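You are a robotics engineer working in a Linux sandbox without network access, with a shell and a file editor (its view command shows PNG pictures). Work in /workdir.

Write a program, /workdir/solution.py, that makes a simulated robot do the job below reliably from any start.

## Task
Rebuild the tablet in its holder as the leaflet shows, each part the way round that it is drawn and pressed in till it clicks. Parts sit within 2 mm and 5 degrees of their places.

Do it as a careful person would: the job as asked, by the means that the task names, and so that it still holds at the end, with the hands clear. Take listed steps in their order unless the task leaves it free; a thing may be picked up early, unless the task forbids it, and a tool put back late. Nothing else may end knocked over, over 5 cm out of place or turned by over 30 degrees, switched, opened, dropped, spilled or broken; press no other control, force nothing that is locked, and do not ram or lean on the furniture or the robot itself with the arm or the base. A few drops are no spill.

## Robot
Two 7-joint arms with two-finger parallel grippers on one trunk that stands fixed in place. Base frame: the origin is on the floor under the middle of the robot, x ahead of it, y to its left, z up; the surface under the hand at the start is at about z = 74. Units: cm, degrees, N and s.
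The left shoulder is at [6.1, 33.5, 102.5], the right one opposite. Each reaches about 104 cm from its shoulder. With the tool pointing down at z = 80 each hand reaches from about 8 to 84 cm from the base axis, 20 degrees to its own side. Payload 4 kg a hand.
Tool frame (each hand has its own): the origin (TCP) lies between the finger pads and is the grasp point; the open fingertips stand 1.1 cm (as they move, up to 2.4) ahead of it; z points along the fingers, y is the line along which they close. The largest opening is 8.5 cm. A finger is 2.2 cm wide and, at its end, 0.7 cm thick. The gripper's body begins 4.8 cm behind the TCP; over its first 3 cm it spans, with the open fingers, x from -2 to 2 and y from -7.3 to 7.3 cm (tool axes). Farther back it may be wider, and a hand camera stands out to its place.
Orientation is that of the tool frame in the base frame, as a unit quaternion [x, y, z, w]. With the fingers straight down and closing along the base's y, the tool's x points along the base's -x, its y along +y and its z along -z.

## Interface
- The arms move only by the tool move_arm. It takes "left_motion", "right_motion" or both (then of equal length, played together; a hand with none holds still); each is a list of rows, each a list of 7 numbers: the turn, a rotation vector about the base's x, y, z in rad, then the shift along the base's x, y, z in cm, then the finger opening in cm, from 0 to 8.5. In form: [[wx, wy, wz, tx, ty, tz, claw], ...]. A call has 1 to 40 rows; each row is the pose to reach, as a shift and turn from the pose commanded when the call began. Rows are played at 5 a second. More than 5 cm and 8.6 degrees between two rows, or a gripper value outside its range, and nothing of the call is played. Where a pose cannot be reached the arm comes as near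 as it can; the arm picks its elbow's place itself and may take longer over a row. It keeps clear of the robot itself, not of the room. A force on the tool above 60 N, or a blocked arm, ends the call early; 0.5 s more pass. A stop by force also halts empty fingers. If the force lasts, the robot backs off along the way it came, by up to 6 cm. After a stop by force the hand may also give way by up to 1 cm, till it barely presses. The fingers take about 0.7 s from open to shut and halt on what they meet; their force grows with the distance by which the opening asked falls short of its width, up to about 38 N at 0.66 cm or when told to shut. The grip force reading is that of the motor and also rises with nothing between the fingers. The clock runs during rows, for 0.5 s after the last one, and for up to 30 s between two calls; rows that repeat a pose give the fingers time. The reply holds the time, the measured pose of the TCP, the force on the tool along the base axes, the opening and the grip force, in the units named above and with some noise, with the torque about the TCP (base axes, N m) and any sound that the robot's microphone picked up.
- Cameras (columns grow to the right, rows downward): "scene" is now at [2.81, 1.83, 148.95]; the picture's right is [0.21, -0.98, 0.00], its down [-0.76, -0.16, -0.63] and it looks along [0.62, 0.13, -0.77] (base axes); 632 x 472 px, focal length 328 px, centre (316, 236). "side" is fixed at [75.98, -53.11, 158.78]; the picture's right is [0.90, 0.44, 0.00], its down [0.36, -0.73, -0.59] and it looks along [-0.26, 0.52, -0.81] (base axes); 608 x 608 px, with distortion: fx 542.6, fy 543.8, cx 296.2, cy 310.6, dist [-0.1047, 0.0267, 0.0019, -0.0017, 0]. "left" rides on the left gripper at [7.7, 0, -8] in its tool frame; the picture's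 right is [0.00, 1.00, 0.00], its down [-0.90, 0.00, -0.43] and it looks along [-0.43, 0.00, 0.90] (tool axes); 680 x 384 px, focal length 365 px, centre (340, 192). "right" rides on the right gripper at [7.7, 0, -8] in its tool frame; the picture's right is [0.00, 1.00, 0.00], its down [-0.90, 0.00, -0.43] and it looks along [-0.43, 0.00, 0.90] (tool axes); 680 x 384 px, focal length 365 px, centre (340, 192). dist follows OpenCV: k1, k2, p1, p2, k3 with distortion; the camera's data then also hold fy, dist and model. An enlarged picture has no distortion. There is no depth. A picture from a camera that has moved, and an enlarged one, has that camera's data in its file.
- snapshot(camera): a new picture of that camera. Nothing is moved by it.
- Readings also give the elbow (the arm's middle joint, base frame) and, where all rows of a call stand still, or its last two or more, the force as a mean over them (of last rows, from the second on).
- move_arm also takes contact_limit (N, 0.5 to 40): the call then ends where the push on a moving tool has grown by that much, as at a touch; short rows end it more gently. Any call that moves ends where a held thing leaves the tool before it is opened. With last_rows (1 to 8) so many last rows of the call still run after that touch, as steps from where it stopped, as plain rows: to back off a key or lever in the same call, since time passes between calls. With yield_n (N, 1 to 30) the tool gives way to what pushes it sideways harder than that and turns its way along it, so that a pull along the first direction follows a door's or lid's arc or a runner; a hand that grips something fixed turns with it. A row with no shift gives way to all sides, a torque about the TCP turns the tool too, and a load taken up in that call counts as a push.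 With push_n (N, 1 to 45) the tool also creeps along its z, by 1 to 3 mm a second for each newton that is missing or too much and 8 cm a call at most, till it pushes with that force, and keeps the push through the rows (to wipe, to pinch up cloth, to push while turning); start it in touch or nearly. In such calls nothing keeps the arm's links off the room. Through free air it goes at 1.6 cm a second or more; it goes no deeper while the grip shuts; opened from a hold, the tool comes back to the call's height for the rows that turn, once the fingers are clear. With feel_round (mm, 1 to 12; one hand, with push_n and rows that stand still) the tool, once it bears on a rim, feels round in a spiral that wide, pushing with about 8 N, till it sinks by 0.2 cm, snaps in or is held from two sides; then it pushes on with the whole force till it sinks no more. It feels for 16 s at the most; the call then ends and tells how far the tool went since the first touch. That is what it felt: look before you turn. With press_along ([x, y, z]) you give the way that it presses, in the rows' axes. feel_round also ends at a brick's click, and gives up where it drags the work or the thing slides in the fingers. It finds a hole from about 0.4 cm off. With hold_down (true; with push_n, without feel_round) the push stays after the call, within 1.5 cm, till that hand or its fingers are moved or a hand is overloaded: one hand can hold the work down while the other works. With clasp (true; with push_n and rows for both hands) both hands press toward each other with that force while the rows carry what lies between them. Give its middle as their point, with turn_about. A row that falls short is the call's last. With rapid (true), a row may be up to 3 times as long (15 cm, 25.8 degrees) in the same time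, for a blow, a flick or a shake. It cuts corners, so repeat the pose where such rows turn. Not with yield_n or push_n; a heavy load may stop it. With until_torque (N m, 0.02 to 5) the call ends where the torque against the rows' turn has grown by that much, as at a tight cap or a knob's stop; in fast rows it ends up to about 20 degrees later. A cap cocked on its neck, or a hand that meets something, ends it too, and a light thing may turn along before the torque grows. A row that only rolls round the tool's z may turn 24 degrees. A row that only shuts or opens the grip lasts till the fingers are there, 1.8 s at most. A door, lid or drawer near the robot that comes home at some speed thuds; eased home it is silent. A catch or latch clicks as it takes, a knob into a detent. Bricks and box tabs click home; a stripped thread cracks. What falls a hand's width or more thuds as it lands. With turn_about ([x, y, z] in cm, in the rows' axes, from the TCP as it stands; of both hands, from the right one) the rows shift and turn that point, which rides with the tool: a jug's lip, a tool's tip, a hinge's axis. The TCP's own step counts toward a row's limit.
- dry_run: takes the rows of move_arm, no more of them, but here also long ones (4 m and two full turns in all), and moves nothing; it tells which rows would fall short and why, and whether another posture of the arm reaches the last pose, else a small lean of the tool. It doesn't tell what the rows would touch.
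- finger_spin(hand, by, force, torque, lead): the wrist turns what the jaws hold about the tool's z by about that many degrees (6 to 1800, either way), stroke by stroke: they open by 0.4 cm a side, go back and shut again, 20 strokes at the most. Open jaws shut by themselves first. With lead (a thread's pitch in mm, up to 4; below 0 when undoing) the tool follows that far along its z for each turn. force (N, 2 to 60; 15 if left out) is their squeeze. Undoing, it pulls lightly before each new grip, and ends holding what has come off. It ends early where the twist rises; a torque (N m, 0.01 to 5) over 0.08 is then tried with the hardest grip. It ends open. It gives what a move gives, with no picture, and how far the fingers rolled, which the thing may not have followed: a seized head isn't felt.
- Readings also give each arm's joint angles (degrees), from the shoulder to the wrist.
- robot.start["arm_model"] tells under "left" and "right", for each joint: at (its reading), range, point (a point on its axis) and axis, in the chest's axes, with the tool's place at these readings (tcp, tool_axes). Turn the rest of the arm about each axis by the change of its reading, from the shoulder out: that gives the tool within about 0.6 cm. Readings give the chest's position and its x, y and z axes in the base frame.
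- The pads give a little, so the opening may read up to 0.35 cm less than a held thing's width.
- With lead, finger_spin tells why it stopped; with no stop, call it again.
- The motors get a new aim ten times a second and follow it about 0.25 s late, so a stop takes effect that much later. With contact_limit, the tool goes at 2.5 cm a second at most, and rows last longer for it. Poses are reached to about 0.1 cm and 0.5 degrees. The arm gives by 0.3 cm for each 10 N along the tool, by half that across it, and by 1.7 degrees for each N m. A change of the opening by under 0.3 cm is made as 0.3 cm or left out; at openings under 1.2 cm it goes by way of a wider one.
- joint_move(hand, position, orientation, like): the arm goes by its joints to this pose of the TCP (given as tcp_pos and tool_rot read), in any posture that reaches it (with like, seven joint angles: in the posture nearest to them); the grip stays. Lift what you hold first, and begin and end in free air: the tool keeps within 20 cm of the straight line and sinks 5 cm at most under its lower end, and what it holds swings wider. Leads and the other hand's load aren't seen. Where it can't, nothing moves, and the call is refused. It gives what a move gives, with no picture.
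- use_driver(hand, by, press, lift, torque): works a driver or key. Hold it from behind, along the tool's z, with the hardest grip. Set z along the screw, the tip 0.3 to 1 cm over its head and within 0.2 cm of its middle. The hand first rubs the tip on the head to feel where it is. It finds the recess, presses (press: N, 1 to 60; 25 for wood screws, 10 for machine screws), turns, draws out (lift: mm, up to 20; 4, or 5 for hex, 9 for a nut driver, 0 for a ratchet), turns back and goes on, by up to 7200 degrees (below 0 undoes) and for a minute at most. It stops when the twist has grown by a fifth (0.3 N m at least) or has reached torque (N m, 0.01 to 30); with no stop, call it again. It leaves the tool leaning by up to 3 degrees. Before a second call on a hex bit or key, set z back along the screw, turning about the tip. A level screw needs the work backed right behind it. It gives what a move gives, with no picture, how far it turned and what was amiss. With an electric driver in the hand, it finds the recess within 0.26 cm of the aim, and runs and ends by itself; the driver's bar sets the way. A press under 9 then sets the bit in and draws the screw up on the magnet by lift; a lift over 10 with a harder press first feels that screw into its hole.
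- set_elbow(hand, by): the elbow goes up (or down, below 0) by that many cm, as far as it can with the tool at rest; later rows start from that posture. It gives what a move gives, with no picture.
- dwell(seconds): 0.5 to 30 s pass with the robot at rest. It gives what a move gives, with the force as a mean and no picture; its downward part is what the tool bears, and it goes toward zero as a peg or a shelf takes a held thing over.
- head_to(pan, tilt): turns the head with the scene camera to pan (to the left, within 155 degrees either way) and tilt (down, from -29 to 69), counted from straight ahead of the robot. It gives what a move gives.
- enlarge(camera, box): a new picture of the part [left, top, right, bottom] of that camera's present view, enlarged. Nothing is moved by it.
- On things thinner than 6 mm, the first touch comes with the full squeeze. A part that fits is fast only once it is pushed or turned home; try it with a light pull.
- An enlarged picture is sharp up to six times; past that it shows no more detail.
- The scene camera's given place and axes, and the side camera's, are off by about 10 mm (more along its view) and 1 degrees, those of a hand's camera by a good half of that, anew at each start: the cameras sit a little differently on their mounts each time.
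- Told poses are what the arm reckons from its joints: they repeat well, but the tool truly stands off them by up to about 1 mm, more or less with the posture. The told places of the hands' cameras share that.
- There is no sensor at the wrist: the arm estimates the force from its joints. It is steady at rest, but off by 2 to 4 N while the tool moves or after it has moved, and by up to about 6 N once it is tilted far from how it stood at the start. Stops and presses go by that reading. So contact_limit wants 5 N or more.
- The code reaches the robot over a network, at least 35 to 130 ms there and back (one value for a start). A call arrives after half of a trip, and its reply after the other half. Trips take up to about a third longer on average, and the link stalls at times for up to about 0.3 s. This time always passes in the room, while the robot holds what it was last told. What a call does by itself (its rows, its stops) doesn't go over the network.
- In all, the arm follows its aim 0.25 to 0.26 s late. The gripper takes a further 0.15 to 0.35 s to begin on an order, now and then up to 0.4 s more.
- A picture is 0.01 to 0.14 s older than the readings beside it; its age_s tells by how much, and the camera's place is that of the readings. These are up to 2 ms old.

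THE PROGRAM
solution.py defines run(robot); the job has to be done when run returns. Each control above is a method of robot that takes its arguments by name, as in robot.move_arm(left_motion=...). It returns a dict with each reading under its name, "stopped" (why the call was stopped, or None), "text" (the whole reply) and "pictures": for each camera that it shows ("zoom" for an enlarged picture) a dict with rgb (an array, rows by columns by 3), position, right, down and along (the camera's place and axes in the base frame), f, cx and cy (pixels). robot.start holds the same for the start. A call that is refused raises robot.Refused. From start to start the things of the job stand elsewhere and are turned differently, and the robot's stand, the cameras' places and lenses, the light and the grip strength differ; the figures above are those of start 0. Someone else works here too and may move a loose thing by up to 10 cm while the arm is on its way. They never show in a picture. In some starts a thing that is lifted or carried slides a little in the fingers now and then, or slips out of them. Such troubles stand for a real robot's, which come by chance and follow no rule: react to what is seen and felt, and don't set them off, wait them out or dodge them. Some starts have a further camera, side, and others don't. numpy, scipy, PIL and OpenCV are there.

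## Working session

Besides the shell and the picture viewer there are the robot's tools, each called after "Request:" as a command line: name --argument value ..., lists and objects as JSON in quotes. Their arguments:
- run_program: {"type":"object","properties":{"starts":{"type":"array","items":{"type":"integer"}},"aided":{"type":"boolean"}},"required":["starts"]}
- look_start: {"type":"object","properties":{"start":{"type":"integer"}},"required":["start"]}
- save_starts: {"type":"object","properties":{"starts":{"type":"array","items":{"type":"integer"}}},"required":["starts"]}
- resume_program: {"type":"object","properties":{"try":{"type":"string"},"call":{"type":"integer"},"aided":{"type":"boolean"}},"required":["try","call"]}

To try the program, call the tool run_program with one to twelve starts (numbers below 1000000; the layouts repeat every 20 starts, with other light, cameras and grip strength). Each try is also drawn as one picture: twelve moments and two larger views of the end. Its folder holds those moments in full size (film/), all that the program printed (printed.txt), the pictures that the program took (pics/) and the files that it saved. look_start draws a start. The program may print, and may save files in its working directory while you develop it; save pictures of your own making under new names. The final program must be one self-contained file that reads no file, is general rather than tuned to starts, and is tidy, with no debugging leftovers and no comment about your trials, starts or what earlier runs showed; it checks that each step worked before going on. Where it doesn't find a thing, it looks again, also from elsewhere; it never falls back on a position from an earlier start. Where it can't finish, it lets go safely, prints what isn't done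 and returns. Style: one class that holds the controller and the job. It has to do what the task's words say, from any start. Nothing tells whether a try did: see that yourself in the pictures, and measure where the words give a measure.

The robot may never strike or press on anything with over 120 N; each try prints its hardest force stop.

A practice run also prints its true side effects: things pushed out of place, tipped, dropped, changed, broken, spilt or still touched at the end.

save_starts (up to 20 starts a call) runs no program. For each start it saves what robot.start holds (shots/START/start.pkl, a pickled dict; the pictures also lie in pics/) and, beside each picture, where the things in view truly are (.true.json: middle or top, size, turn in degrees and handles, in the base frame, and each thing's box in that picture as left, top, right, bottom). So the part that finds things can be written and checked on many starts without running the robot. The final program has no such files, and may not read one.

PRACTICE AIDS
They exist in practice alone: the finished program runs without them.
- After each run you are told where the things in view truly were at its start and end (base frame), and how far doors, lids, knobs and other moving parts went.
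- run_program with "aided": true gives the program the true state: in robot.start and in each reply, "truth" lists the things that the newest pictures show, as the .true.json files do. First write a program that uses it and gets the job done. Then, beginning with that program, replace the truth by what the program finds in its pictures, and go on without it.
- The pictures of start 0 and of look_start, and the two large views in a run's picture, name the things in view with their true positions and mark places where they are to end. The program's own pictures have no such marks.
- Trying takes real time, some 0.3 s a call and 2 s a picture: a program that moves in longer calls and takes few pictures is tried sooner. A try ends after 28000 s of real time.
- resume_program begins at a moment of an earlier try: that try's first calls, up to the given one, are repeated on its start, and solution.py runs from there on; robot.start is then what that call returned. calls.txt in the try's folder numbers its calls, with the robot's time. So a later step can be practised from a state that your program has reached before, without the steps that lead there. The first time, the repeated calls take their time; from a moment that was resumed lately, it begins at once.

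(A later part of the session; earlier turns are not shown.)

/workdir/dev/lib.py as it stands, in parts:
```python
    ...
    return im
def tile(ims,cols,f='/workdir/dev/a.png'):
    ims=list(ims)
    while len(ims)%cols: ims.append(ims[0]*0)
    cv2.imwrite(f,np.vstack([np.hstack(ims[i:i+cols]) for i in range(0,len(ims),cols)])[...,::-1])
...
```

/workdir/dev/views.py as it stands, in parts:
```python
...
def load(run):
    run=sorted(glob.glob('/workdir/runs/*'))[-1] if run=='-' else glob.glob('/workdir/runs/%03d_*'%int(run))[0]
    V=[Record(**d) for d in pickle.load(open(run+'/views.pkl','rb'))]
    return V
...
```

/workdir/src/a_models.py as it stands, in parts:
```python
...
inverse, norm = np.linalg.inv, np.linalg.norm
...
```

Request:
resume_program --try "016_start4" --call 326 --aided true

```text
start 4: the program crashed; ended at 458 s after 15 calls; force stops 0; side effects: none; picture: runs/019_start4/film.png
truly, at the start (base frame, cm): main board middle [67.8, 30.0, 75.7], turned -75.0 degrees; large camera middle [50.1, -20.5, 75.8], turned -62.0 degrees; small camera middle [51.1, -33.0, 75.8], turned -62.0 degrees; card reader middle [58.8, -34.9, 75.7], turned 34.0 degrees; vibration motor middle [43.4, -31.1, 75.7], turned -57.0 degrees; headphone socket middle [45.3, -23.4, 75.8], turned -56.0 degrees; charging board middle [46.3, -35.8, 75.7], turned -57.0 degrees; antenna module middle [53.0, -25.3, 75.7], turned 31.0 degrees; loudspeaker middle [40.5, -26.3, 75.8], turned -58.0 degrees; loudspeaker middle [49.2, -40.6, 75.8], turned -56.0 degrees; tablet battery middle [58.2, 32.3, 75.7], turned -74.0 degrees; tablet battery middle [60.7, 23.1, 75.7], turned -73.0 degrees; wide shield middle [55.9, -30.1, 75.7], turned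 32.0 degrees; small shield middle [54.0, -37.8, 75.7], turned -62.0 degrees; back cover middle [77.6, -30.0, 77.0], turned -116.0 degrees; camera window middle [48.2, -28.2, 75.7], turned -61.0 degrees
truly, at the end (base frame, cm): main board middle [64.2, -2.2, 76.2], turned -90.0 degrees; large camera middle [64.4, 5.0, 76.3], turned -1.0 degrees; small camera middle [64.5, -9.0, 76.2], turned -1.0 degrees; card reader middle [61.9, 5.0, 76.2], turned 90.0 degrees; vibration motor middle [59.5, 5.0, 76.2], turned -59.0 degrees; headphone socket middle [64.5, -11.4, 76.2], turned -90.0 degrees; charging board middle [61.6, -11.2, 76.2], turned -90.0 degrees; antenna module middle [59.1, -11.0, 76.2], turned 88.0 degrees; loudspeaker middle [40.5, -26.2, 75.8], turned -58.0 degrees; loudspeaker middle [49.2, -40.7, 75.8], turned -56.0 degrees; tablet battery middle [58.2, 32.3, 75.7], turned -74.0 degrees; tablet battery middle [60.7, 23.1, 75.7], turned -73.0 degrees; wide shield middle [64.2, 0.4, 76.3], turned 90.0 degrees; small shield middle [64.2, -3.6, 76.3], turned -91.0 degrees; back cover middle [77.6, -30.0, 77.0], turned -116.0 degrees; camera window middle [48.2, -28.2, 75.7], turned -62.0 degrees
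start 438.6 [64.33, -11.36, 79.51] [0.2, -0.7, -1.0] [0.12, -0.01, -0.08] 0.43 None []
['stopped', 'text', 'taken', 'truth', 'pictures']
[  7.62  -0.06  -7.96 -20.06 -19.91  88.46]
near 439.7 [64.36, -11.33, 79.07] [2.3, 1.0, -0.3] [-0.01, 0.3, -0.08] 0.43 None []
push 8 441.5 [64.48, -11.33, 79.0] [1.4, -0.8, 7.9] [0.13, 0.41, -0.06] 0.17 None []
push 16 443.3 [64.51, -11.33, 78.98] [-1.3, -2.1, 16.5] [0.09, 0.47, -0.06] 0.17 None []
push 24 445.0 [64.52, -11.32, 78.96] [-4.4, -3.2, 23.9] [0.05, 0.54, -0.06] 0.17 None []
still 446.8 [64.53, -11.32, 78.96] [-4.1, -3.3, 23.8] [0.06, 0.53, -0.05] 0.17 None []
push yield 16 449.0 [64.5, -11.34, 78.98] [1.9, -0.4, 16.6] [0.12, 0.39, -0.06] 0.17 None []
push yield 24 451.1 [64.44, -11.36, 78.88] [0.3, -1.4, 23.8] [0.16, 0.45, -0.09] 0.17 None ['heard: snap']
push yield 35 453.3 [64.41, -11.37, 78.87] [1.4, -1.7, 34.7] [0.22, 0.41, -0.09] 0.17 None []
up 455.0 [64.41, -11.38, 78.89] [7.5, 0.8, 19.9] [0.27, 0.25, -0.09] 0.17 None []
[  7.62  -0.05  -7.95 -19.97 -20.    88.4 ]
left [  7.65   0.05  -8.01 -20.04 -19.96  88.49]
right [  7.62  -0.06  -7.96 -20.06 -19.91  88.46]
Traceback (most recent call last):
  File "solution.py", line 883, in run
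    h.aim = j.tool(h); j.move(h, shift(-15, -20, 5) @ j.tool(h) @ turn(z=-60)); s = robot.snapshot(camera="right")
                       ~~~~~~^^^^^^^^^^^^^^^^^^^^^^^^^^^^^^^^^^^^^^^^^^^^^^^^^
  File "solution.py", line 453, in move
    self.play(hand, rows + rows[-1:] * rest, **options)
    ~~~~~~~~~^^^^^^^^^^^^^^^^^^^^^^^^^^^^^^^^^^^^^^^^^^
  File "solution.py", line 807, in f
    try: r = orig(self, *a, **k)
             ~~~~^^^^^^^^^^^^^^^
  File "solution.py", line 437, in play
    raise Setback(f"the {hand.name} arm stopped: {self.reply['stopped'] or 'out of reach'}")
<run_path>.Setback: the right arm stopped: out of reach
```

```bash
cd /workdir && sed -n '/^def side/,$p' runs/012_start0/solution.py | head -80; cat runs/012_start0/printed.txt | cut -c1-200 | tail -40; python3 - <<'E'
import pickle,numpy as np
from scipy.spatial.transform import Rotation as R
d=pickle.load(open(f'/workdir/shots/4/start.pkl','rb'))
for h in('left','right'):
    M=R.from_quat(d[h+'_tool_rot']).as_matrix(); p=d['pictures'][h]
    print(h,((np.array(p['position'])-d[h+'_tcp_pos'])@M).round(2),(np.array(p['along'])@M).round(4),d[h+'_tool_rot'])
print(d['arm_model']['right'])
E
```

```text
def side(yaw,th):
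    c,s=np.cos(np.radians(th)),np.sin(np.radians(th))
    return Rot.from_euler('z',yaw,degrees=True)*Rot.from_matrix(np.array([[0,1,0],[s,0,c],[c,0,-s]]).T)
def path(b,h,poses):
    rows=[[*(R*b.cr[h].inv()).as_rotvec(),*(p-b.cp[h]),w] for p,R,w in poses]
    b.last=b.r.move_arm(**{h+'_motion':[[float(x) for x in r] for r in rows]})
    b.cp[h],b.cr[h],b.claw[h]=poses[-1]
    print('err',b.pos(h)-b.cp[h],b.last[h+'_joint angles'])
def pad(E,yaw,th,w,d):
    # lower pad touches point E, d behind its tip
    R=side(yaw,th); return np.array(E)-R.apply([0,-w/2,tip(w)-d]),R,w
def run(robot):
    b=B(robot)
    h='right'
    b.camto('left',[60,22,100],ori(-30,15))
    C=np.array([82.5,-14.1,0]); yaw=-6; a=np.radians(yaw); V=np.array([np.cos(a),np.sin(a),0]); Z=np.array([0,0,1.])
    E=C-6.3*V+76.75*Z
    p,R,w=pad(E-3*V+5*Z,yaw,36,2.8,1.8); b.go(h,p,R,claw=w,hold=2); b.say(h,'pre'); print(b.last[h+'_joint angles'])
    p,R,w=pad(E-3*V-0.15*Z,yaw,36,2.8,1.8); b.go(h,p,R,step=2)
    p,R,w=pad(E-0.15*Z,yaw,36,2.8,1.8); b.go(h,p,R,step=1,hold=1); b.say(h,'in')
    b.zoom('left',E,4,'in')
    L=10.8
    def arc(t): t=np.radians(t); return E+L*(1-np.cos(t))*V+L*np.sin(t)*Z
    path(b,h,[pad(arc(17*k/8),yaw,36-19*k/8,2.8,1.8) for k in range(1,9)]); b.say(h,'raised'); print(truth(b,'back cover'))
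    path(b,h,[pad(arc(17),yaw,17,w,1.8) for w in (2.4,2.0,1.6,1.2,0.8,0.65,0.65)]); b.go(h,claw=0,hold=3); b.say(h,'shut')
    b.zoom('left',E+3*V+2*Z,3,'shut'); print(truth(b,'back cover'))
    E1=arc(17)+2*Z
    p,R,w=pad(E1,yaw,12,0.65,1.8); b.go(h,p,R,step=0.5)
    T=np.array([60.0,12.06,0]); X=np.array([1.,0,0])
    p,R,w=pad([T[0]-7.5,E1[1],E1[2]],yaw,12,0.65,1.8); b.go(h,p,R,step=2); b.say(h,'back')
    p,R,w=pad([T[0]-7.5,T[1],E1[2]],0,12,0.65,1.8); b.go(h,p,R,step=2); b.say(h,'over'); print(b.last[h+'_joint angles'])
    H=T+6.3*X+76.3*Z
    def arc2(t): t=np.radians(t); return H-12.6*np.cos(t)*X+12.6*np.sin(t)*Z
    p,R,w=pad(arc2(14)+0.6*Z,0,14,0.65,1.8); b.go(h,p,R,step=1,hold=2)
    b.camto('left',[56,30,92],ori(-70,10))
    b.zoom('left',T+77.5*Z,1.5,'above'); print(truth(b,'back cover'))
    b.go(h,rel=[0,0,-0.55],step=0.2,hold=1); b.say(h,'hinge')
    b.zoom('left',H+[0,9,0],5,'hinge')
    path(b,h,[pad(arc2(14),0,14,w,1.8) for w in (0.65,1.0,1.4,1.8,2.2,2.6,3.0,3.0)]); b.say(h,'open')
    b.zoom('left',T+77.5*Z,1.5,'open'); print(truth(b,'back cover'))
    path(b,h,[pad(arc2(14-5*k/8),0,14+36*k/8,3.0,1.8) for k in range(1,9)])
    b.zoom('left',T+77.5*Z,1.5,'steep'); print(truth(b,'back cover'))
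    path(b,h,[pad(arc2(9-8*k/12),0,50,3.0,1.8-1.8*k/12) for k in range(1,13)]); b.say(h,'out')
    b.go(h,rel=[-1.5,0,0],step=0.3); b.go(h,rel=[-3,-10,10])
    b.zoom('left',T+77*Z,1.5,'end'); print(truth(b,'back cover'))
    b.zoom('left',T+[-5,10,76.5],6,'end2');b.zoom('left',T+[5,10,76.5],6,'end3')
pre t 6.1 [73.61, -13.22, 83.19] F [0.7, -1.4, 3.6] w 2.76 0.1 q4 100.4 []
[55.2, 59.5, 45.5, 100.4, 1.8, -12.4, 39.0]
in t 9.0 [76.61, -13.54, 78.01] F [-0.4, -2.6, 3.2] w 2.76 0.0 q4 94.1 []
err [ 0.009 -0.012  0.001] [63.5, 81.6, 58.2, 100.5, -21.5, -29.5, 36.5]
raised t 11.4 [76.59, -13.49, 81.41] F [0.7, -0.3, 3.8] w 2.76 0.5 q4 100.5 []
[([83.3, -14.2, 78.1], -96.0, 21)]
err [-0.009 -0.038 -0.04 ] [64.0, 83.4, 58.3, 100.4, -22.8, -29.7, 36.4]
shut t 15.6 [76.24, -13.48, 80.35] F [0.9, -1.0, 4.5] w 0.67 37.4 q4 100.4 []
[([83.5, -14.2, 78.0], -96.0, 20)]
back t 20.5 [51.96, -13.53, 82.34] F [1.6, -0.9, 3.2] w 0.67 37.1 q4 134.5 []
over t 24.3 [52.01, 12.07, 82.28] F [1.9, -0.9, 2.9] w 0.67 37.2 q4 97.7 []
[99.6, 77.8, 46.9, 97.7, -99.5, -32.9, 103.9]
resync [ 3.435 -1.621  3.309]
[([61.2, 12.1, 78.3], -90.0, 17)]
hinge t 29.5 [53.55, 12.01, 79.88] F [0.4, -0.5, 4.6] w 0.67 37.2 q4 95.6 []
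err [ 0.     0.02  -0.015] [97.0, 78.6, 47.2, 95.9, -98.5, -30.1, 103.9]
open t 31.8 [53.91, 12.08, 80.92] F [1.3, 0.0, 3.8] w 3.05 0.0 q4 95.9 []
[([61.4, 12.1, 77.9], -90.0, 14)]
err [ 0.035 -0.02   0.008] [63.9, 53.3, 11.2, 88.2, -121.9, -29.3, 161.7]
[([61.6, 12.1, 76.7], -90.0, 1)]
err [ 0.036 -0.05   0.051] [66.3, 53.2, 13.0, 89.9, -122.2, -28.3, 159.9]
out t 37.6 [53.38, 12.01, 79.33] F [1.0, -2.0, 1.5] w 3.05 0.2 q4 89.9 []
[([61.6, 12.1, 76.7], -90.0, 1)]
left [ 7.75  0.08 -8.  ] [-0.4299 -0.0013  0.9029] [0.001, 1.0, 0.0, 0.0]
right [ 7.77  0.05 -7.97] [-4.305e-01 -9.000e-04  9.026e-01] [0.0, 1.0, 0.0, 0.0]
{'at': [35.2, 21.94, 60.43, 85.53, -19.07, 83.59, -154.44], 'range': [[-175.0, 175.0], [-126.0, 126.0], [-175.0, 175.0], [2.0, 145.0], [-175.0, 175.0], [-117.0, 117.0], [-175.0, 175.0]], 'point': [[6.0, -33.0, -12.84], [6.31, -33.44, 0.0], [13.1, -29.43, 19.51], [19.76, -24.35, 38.82], [38.69, -32.73, 36.29], [48.19, -37.25, 35.11], [48.2, -37.24, 18.36]], 'axis': [[0.0, 0.0, 1.0], [-0.5764, 0.8172, 0.0], [-0.3053, -0.2154, -0.9276], [0.3748, 0.8683, -0.325], [-0.8965, 0.4287, 0.1116], [0.4314, 0.9022, -0.0003], [0.0, 0.0003, 1.0]], 'slides': [False, False, False, False, False, False, False], 'tcp': [48.2, -37.25, 4.16], 'tool_axes': [[-1.0, -0.0001, 0.0], [-0.0001, 1.0, -0.0003], [0.0, -0.0003, -1.0]]}
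```

View /workdir/runs/012_start0/film.png

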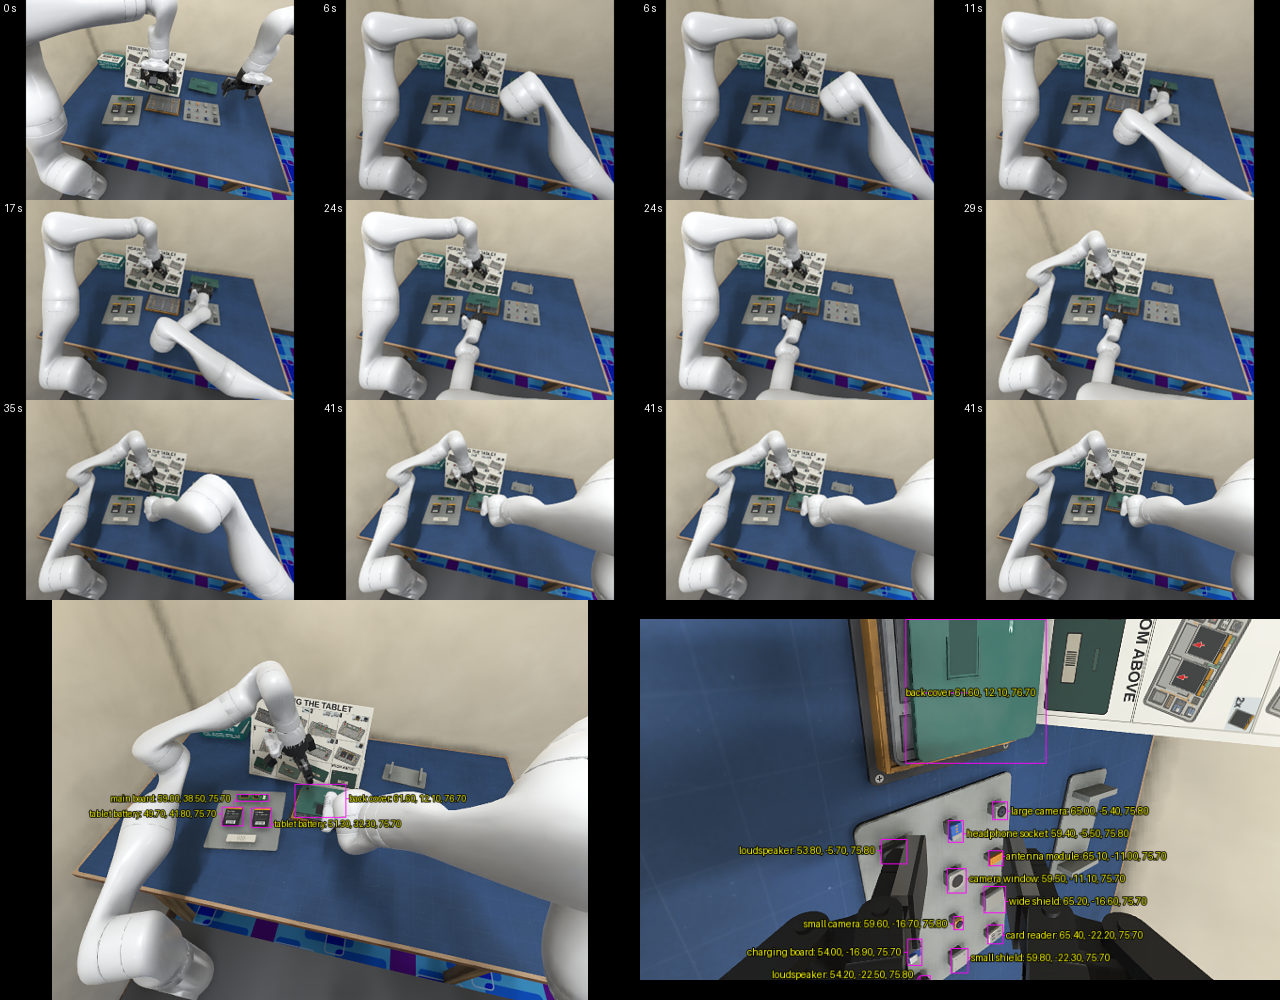

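```bash
cd /workdir && cat dev/top.py; cat > dev/top2.py <<'E'
import pickle,cv2,numpy as np,json,glob
ims=[]
for s in range(20):
    d=pickle.load(open(f'/workdir/shots/{s}/start.pkl','rb'))['pictures']
    k=4.0
    xs=np.arange(108,36,-1/k); ys=np.arange(50,-52,-1/k)
    X,Y=np.meshgrid(xs,ys,indexing='ij'); P=np.dstack([X,Y,X*0+74.3])
    p=d['side'] if 'side' in d and 'dist' not in d['side'] else d['scene']
    L=(P-np.array(p['position']))@np.array([p['right'],p['down'],p['along']]).T
    u=(p['cx']+p['f']*L[...,0]/L[...,2]).astype(np.float32); v=(p['cy']+p['f']*L[...,1]/L[...,2]).astype(np.float32)
    im=cv2.remap(np.ascontiguousarray(p['rgb']),u,v,cv2.INTER_LINEAR)
    for x in range(40,108,10): cv2.line(im,(0,int((108-x)*k)),(8,int((108-x)*k)),(255,255,0),1); cv2.putText(im,str(x),(9,int((108-x)*k)+4),0,0.35,(255,255,0),1)
    for y in range(-50,50,10): cv2.putText(im,str(y),(int((50-y)*k)-8,im.shape[0]-3),0,0.35,(255,255,0),1)
    cv2.putText(im,str(s),(370,20),0,0.7,(255,0,0),2); ims.append(im)
cv2.imwrite('/workdir/dev/a.png',np.vstack([np.hstack(ims[i:i+4]) for i in range(0,20,4)])[...,::-1])
E
python3 dev/top2.py
```

```text
import sys; sys.path.insert(0,'dev')
from v import *
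ims=[]
for s in range(20):
    d=pickle.load(open(f'shots/{s}/start.pkl','rb'))
    res=3.6; ctr=(72,2,75.5); size=(110,76)
    p=d['pictures']['scene']
    im=rect(p,ctr,-90,size,res)
    for hnd in ('left','right'):
        q=dict(d['pictures'][hnd]); rgb=q['rgb'].copy(); rgb[245:,:235]=0; rgb[245:,445:]=0; q['rgb']=np.maximum(rgb,0)
        r=rect(q,ctr,-90,size,res); m=cv2.erode((r.min(2)>0).astype(np.uint8),np.ones((3,3)))>0; im[m]=r[m]
    im=np.ascontiguousarray(im)
    for y0 in (33.5,-33.5):
        cv2.circle(im,(int(im.shape[1]/2-(y0-ctr[1])*res),int(im.shape[0]/2-(6.1-ctr[0])*res)),int(73*res),(255,255,0),1)
    cv2.putText(im,str(s),(3,15),0,0.6,(255,0,0),2); ims.append(im)
S=np.vstack([np.hstack(ims[i:i+5]) for i in range(0,20,5)]); cv2.imwrite('dev/a.png',S[...,::-1])
```

View /workdir/dev/a.png

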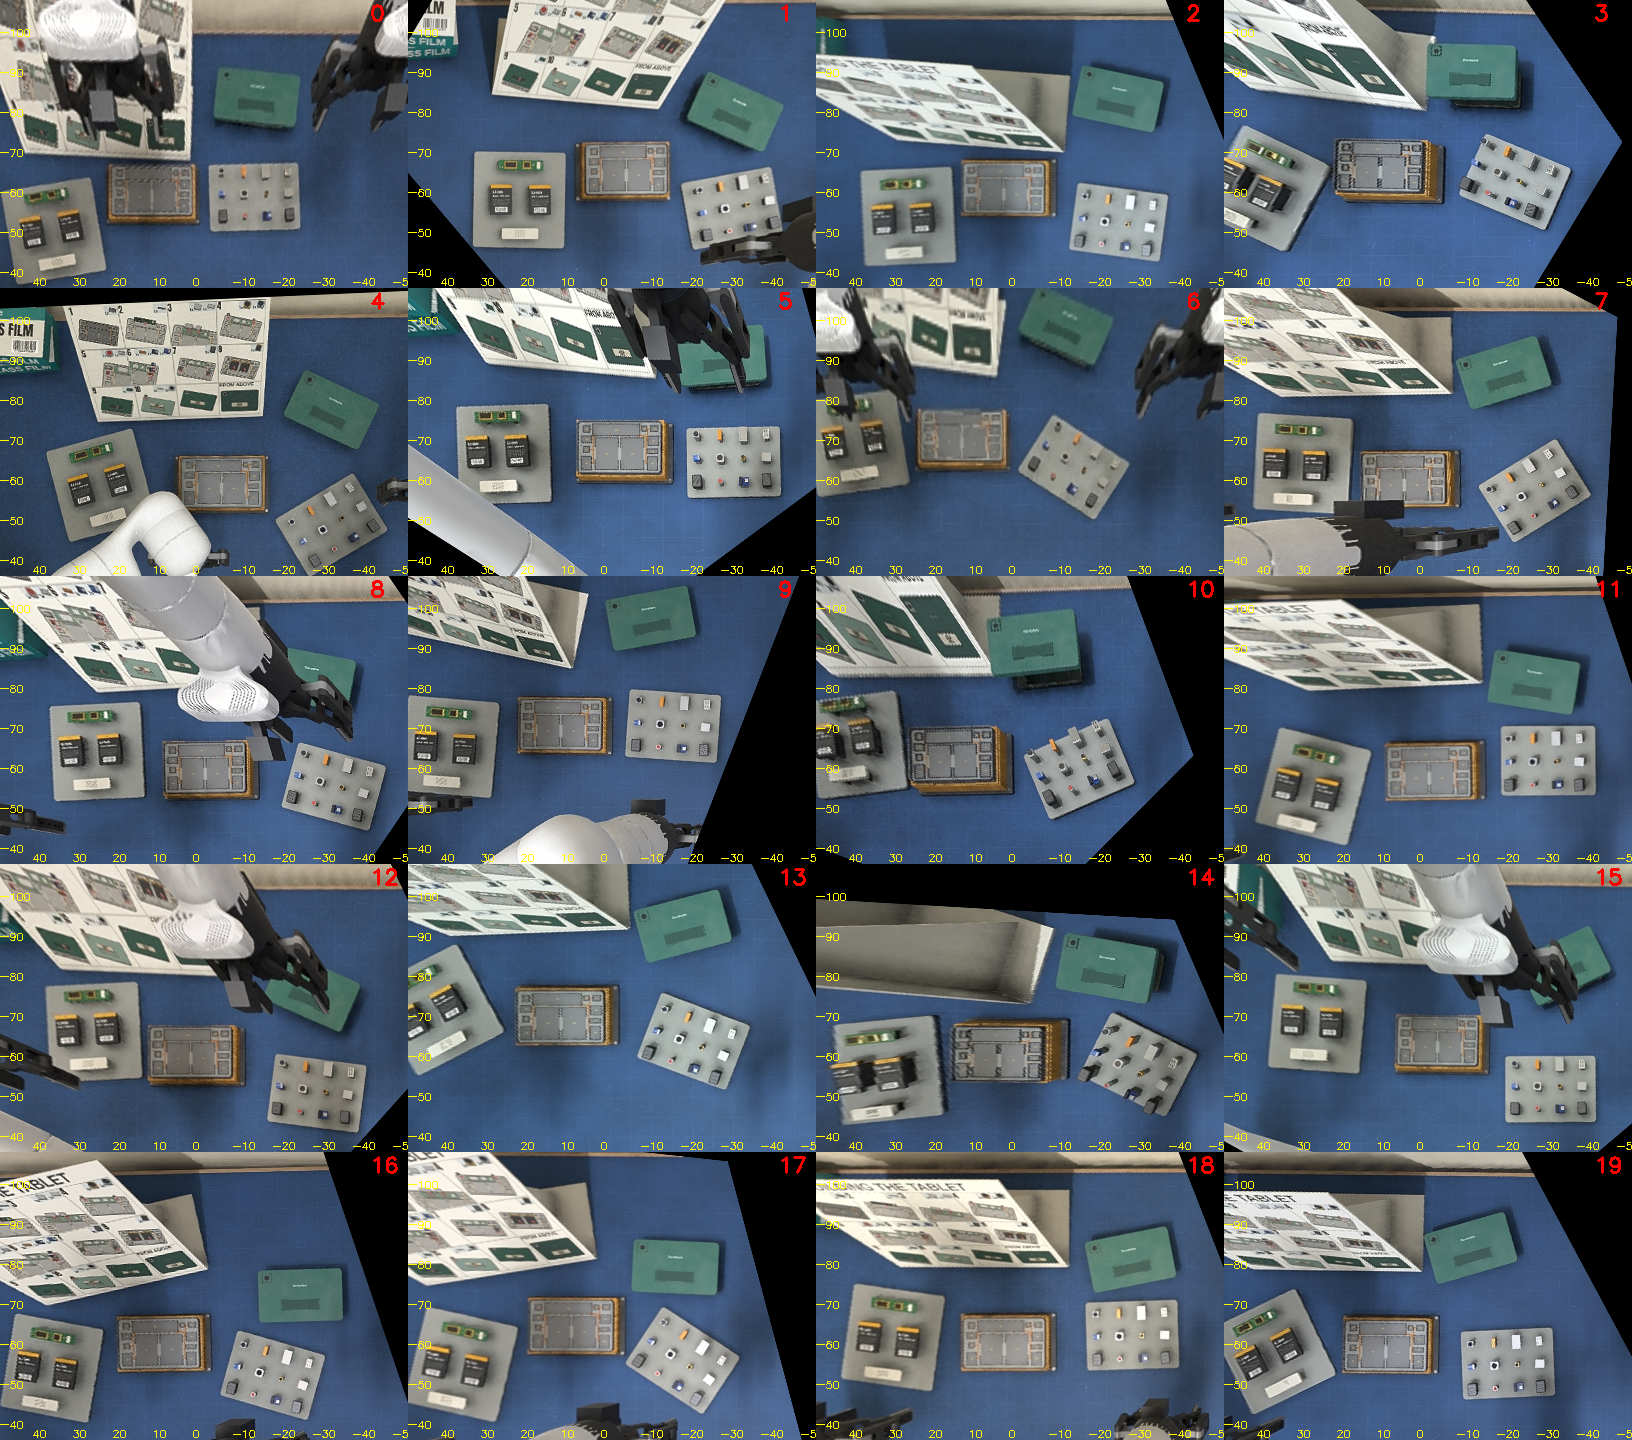

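```bash
cd /workdir && python3 - <<'E'
import json,glob,pickle,numpy as np
for s in range(20):
    T={}
    for f in sorted(glob.glob(f'shots/{s}/pics/*.true.json')):
        for t in json.load(open(f))['things']: T[t['name']+str(round(t['centre'][1]))]=t
    d=pickle.load(open(f'shots/{s}/start.pkl','rb'))
    out=[]
    for k,t in T.items():
        c=np.array(t['centre'])
        dist=lambda side,h: np.linalg.norm(c+[0,0,2.2+31+h]-np.array([6.1,33.5*side,102.5]))
        m=min(dist(1,0),dist(-1,0))
        if m>70 and 'cover' not in k: out.append('%s %s yaw %d d=%.1f/%.1f'%(t['name'],t['centre'],t['yaw'],m,min(dist(1,4.5),dist(-1,4.5))))
    print(s,d['chest position'],np.round(d['arm_model']['left']['point'][1],1),out)
E
```

```text
0 [0.0, 0.01, 102.47] [ 6.1 33.5  0. ] []
1 [-0.0, -0.0, 102.49] [ 6.3 33.4  0. ] []
2 [-0.0, 0.01, 102.48] [ 6.4 33.4  0. ] []
3 [0.01, -0.0, 102.48] [ 6.  33.5  0. ] []
4 [0.02, -0.01, 102.49] [ 6.2 33.5  0. ] []
5 [0.01, 0.01, 102.5] [ 6.2 33.5  0. ] []
6 [-0.01, 0.01, 102.48] [ 5.9 33.5  0. ] ['main board [77.4, 39.7, 75.7] yaw -81 d=71.9/72.4', 'large camera [73.0, -11.7, 75.8] yaw -125 d=70.7/71.2']
7 [0.01, -0.02, 102.48] [ 6.1 33.5  0. ] []
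8 [-0.0, 0.0, 102.47] [ 6.4 33.4  0. ] []
9 [-0.01, -0.01, 102.49] [ 6.  33.5  0. ] ['large camera [76.3, -7.1, 75.8] yaw -96 d=75.3/75.8', 'card reader [75.3, -23.9, 75.7] yaw 0 d=70.2/70.7', 'headphone socket [70.7, -6.8, 75.8] yaw -91 d=70.2/70.8', 'antenna module [76.0, -12.7, 75.7] yaw -4 d=73.2/73.7', 'wide shield [75.6, -18.3, 75.7] yaw -3 d=71.4/72.0']
10 [0.0, 0.01, 102.46] [ 6.  33.5  0. ] []
11 [-0.01, -0.03, 102.49] [ 6.2 33.5  0. ] []
12 [-0.01, -0.0, 102.48] [ 6.4 33.4  0. ] []
13 [-0.01, -0.0, 102.48] [ 6.1 33.5  0. ] ['main board [78.6, 41.5, 75.7] yaw -62 d=73.2/73.7']
14 [0.01, 0.01, 102.49] [ 6.4 33.4  0. ] []
15 [-0.01, -0.01, 102.47] [ 6.3 33.5  0. ] ['main board [78.3, 28.2, 75.7] yaw -93 d=72.7/73.2']
16 [-0.01, 0.02, 102.48] [ 6.1 33.5  0. ] []
17 [-0.0, 0.0, 102.48] [ 6.2 33.5  0. ] []
18 [0.0, 0.0, 102.48] [ 6.3 33.5  0. ] []
19 [0.01, -0.02, 102.48] [ 6.  33.5  0. ] []
```

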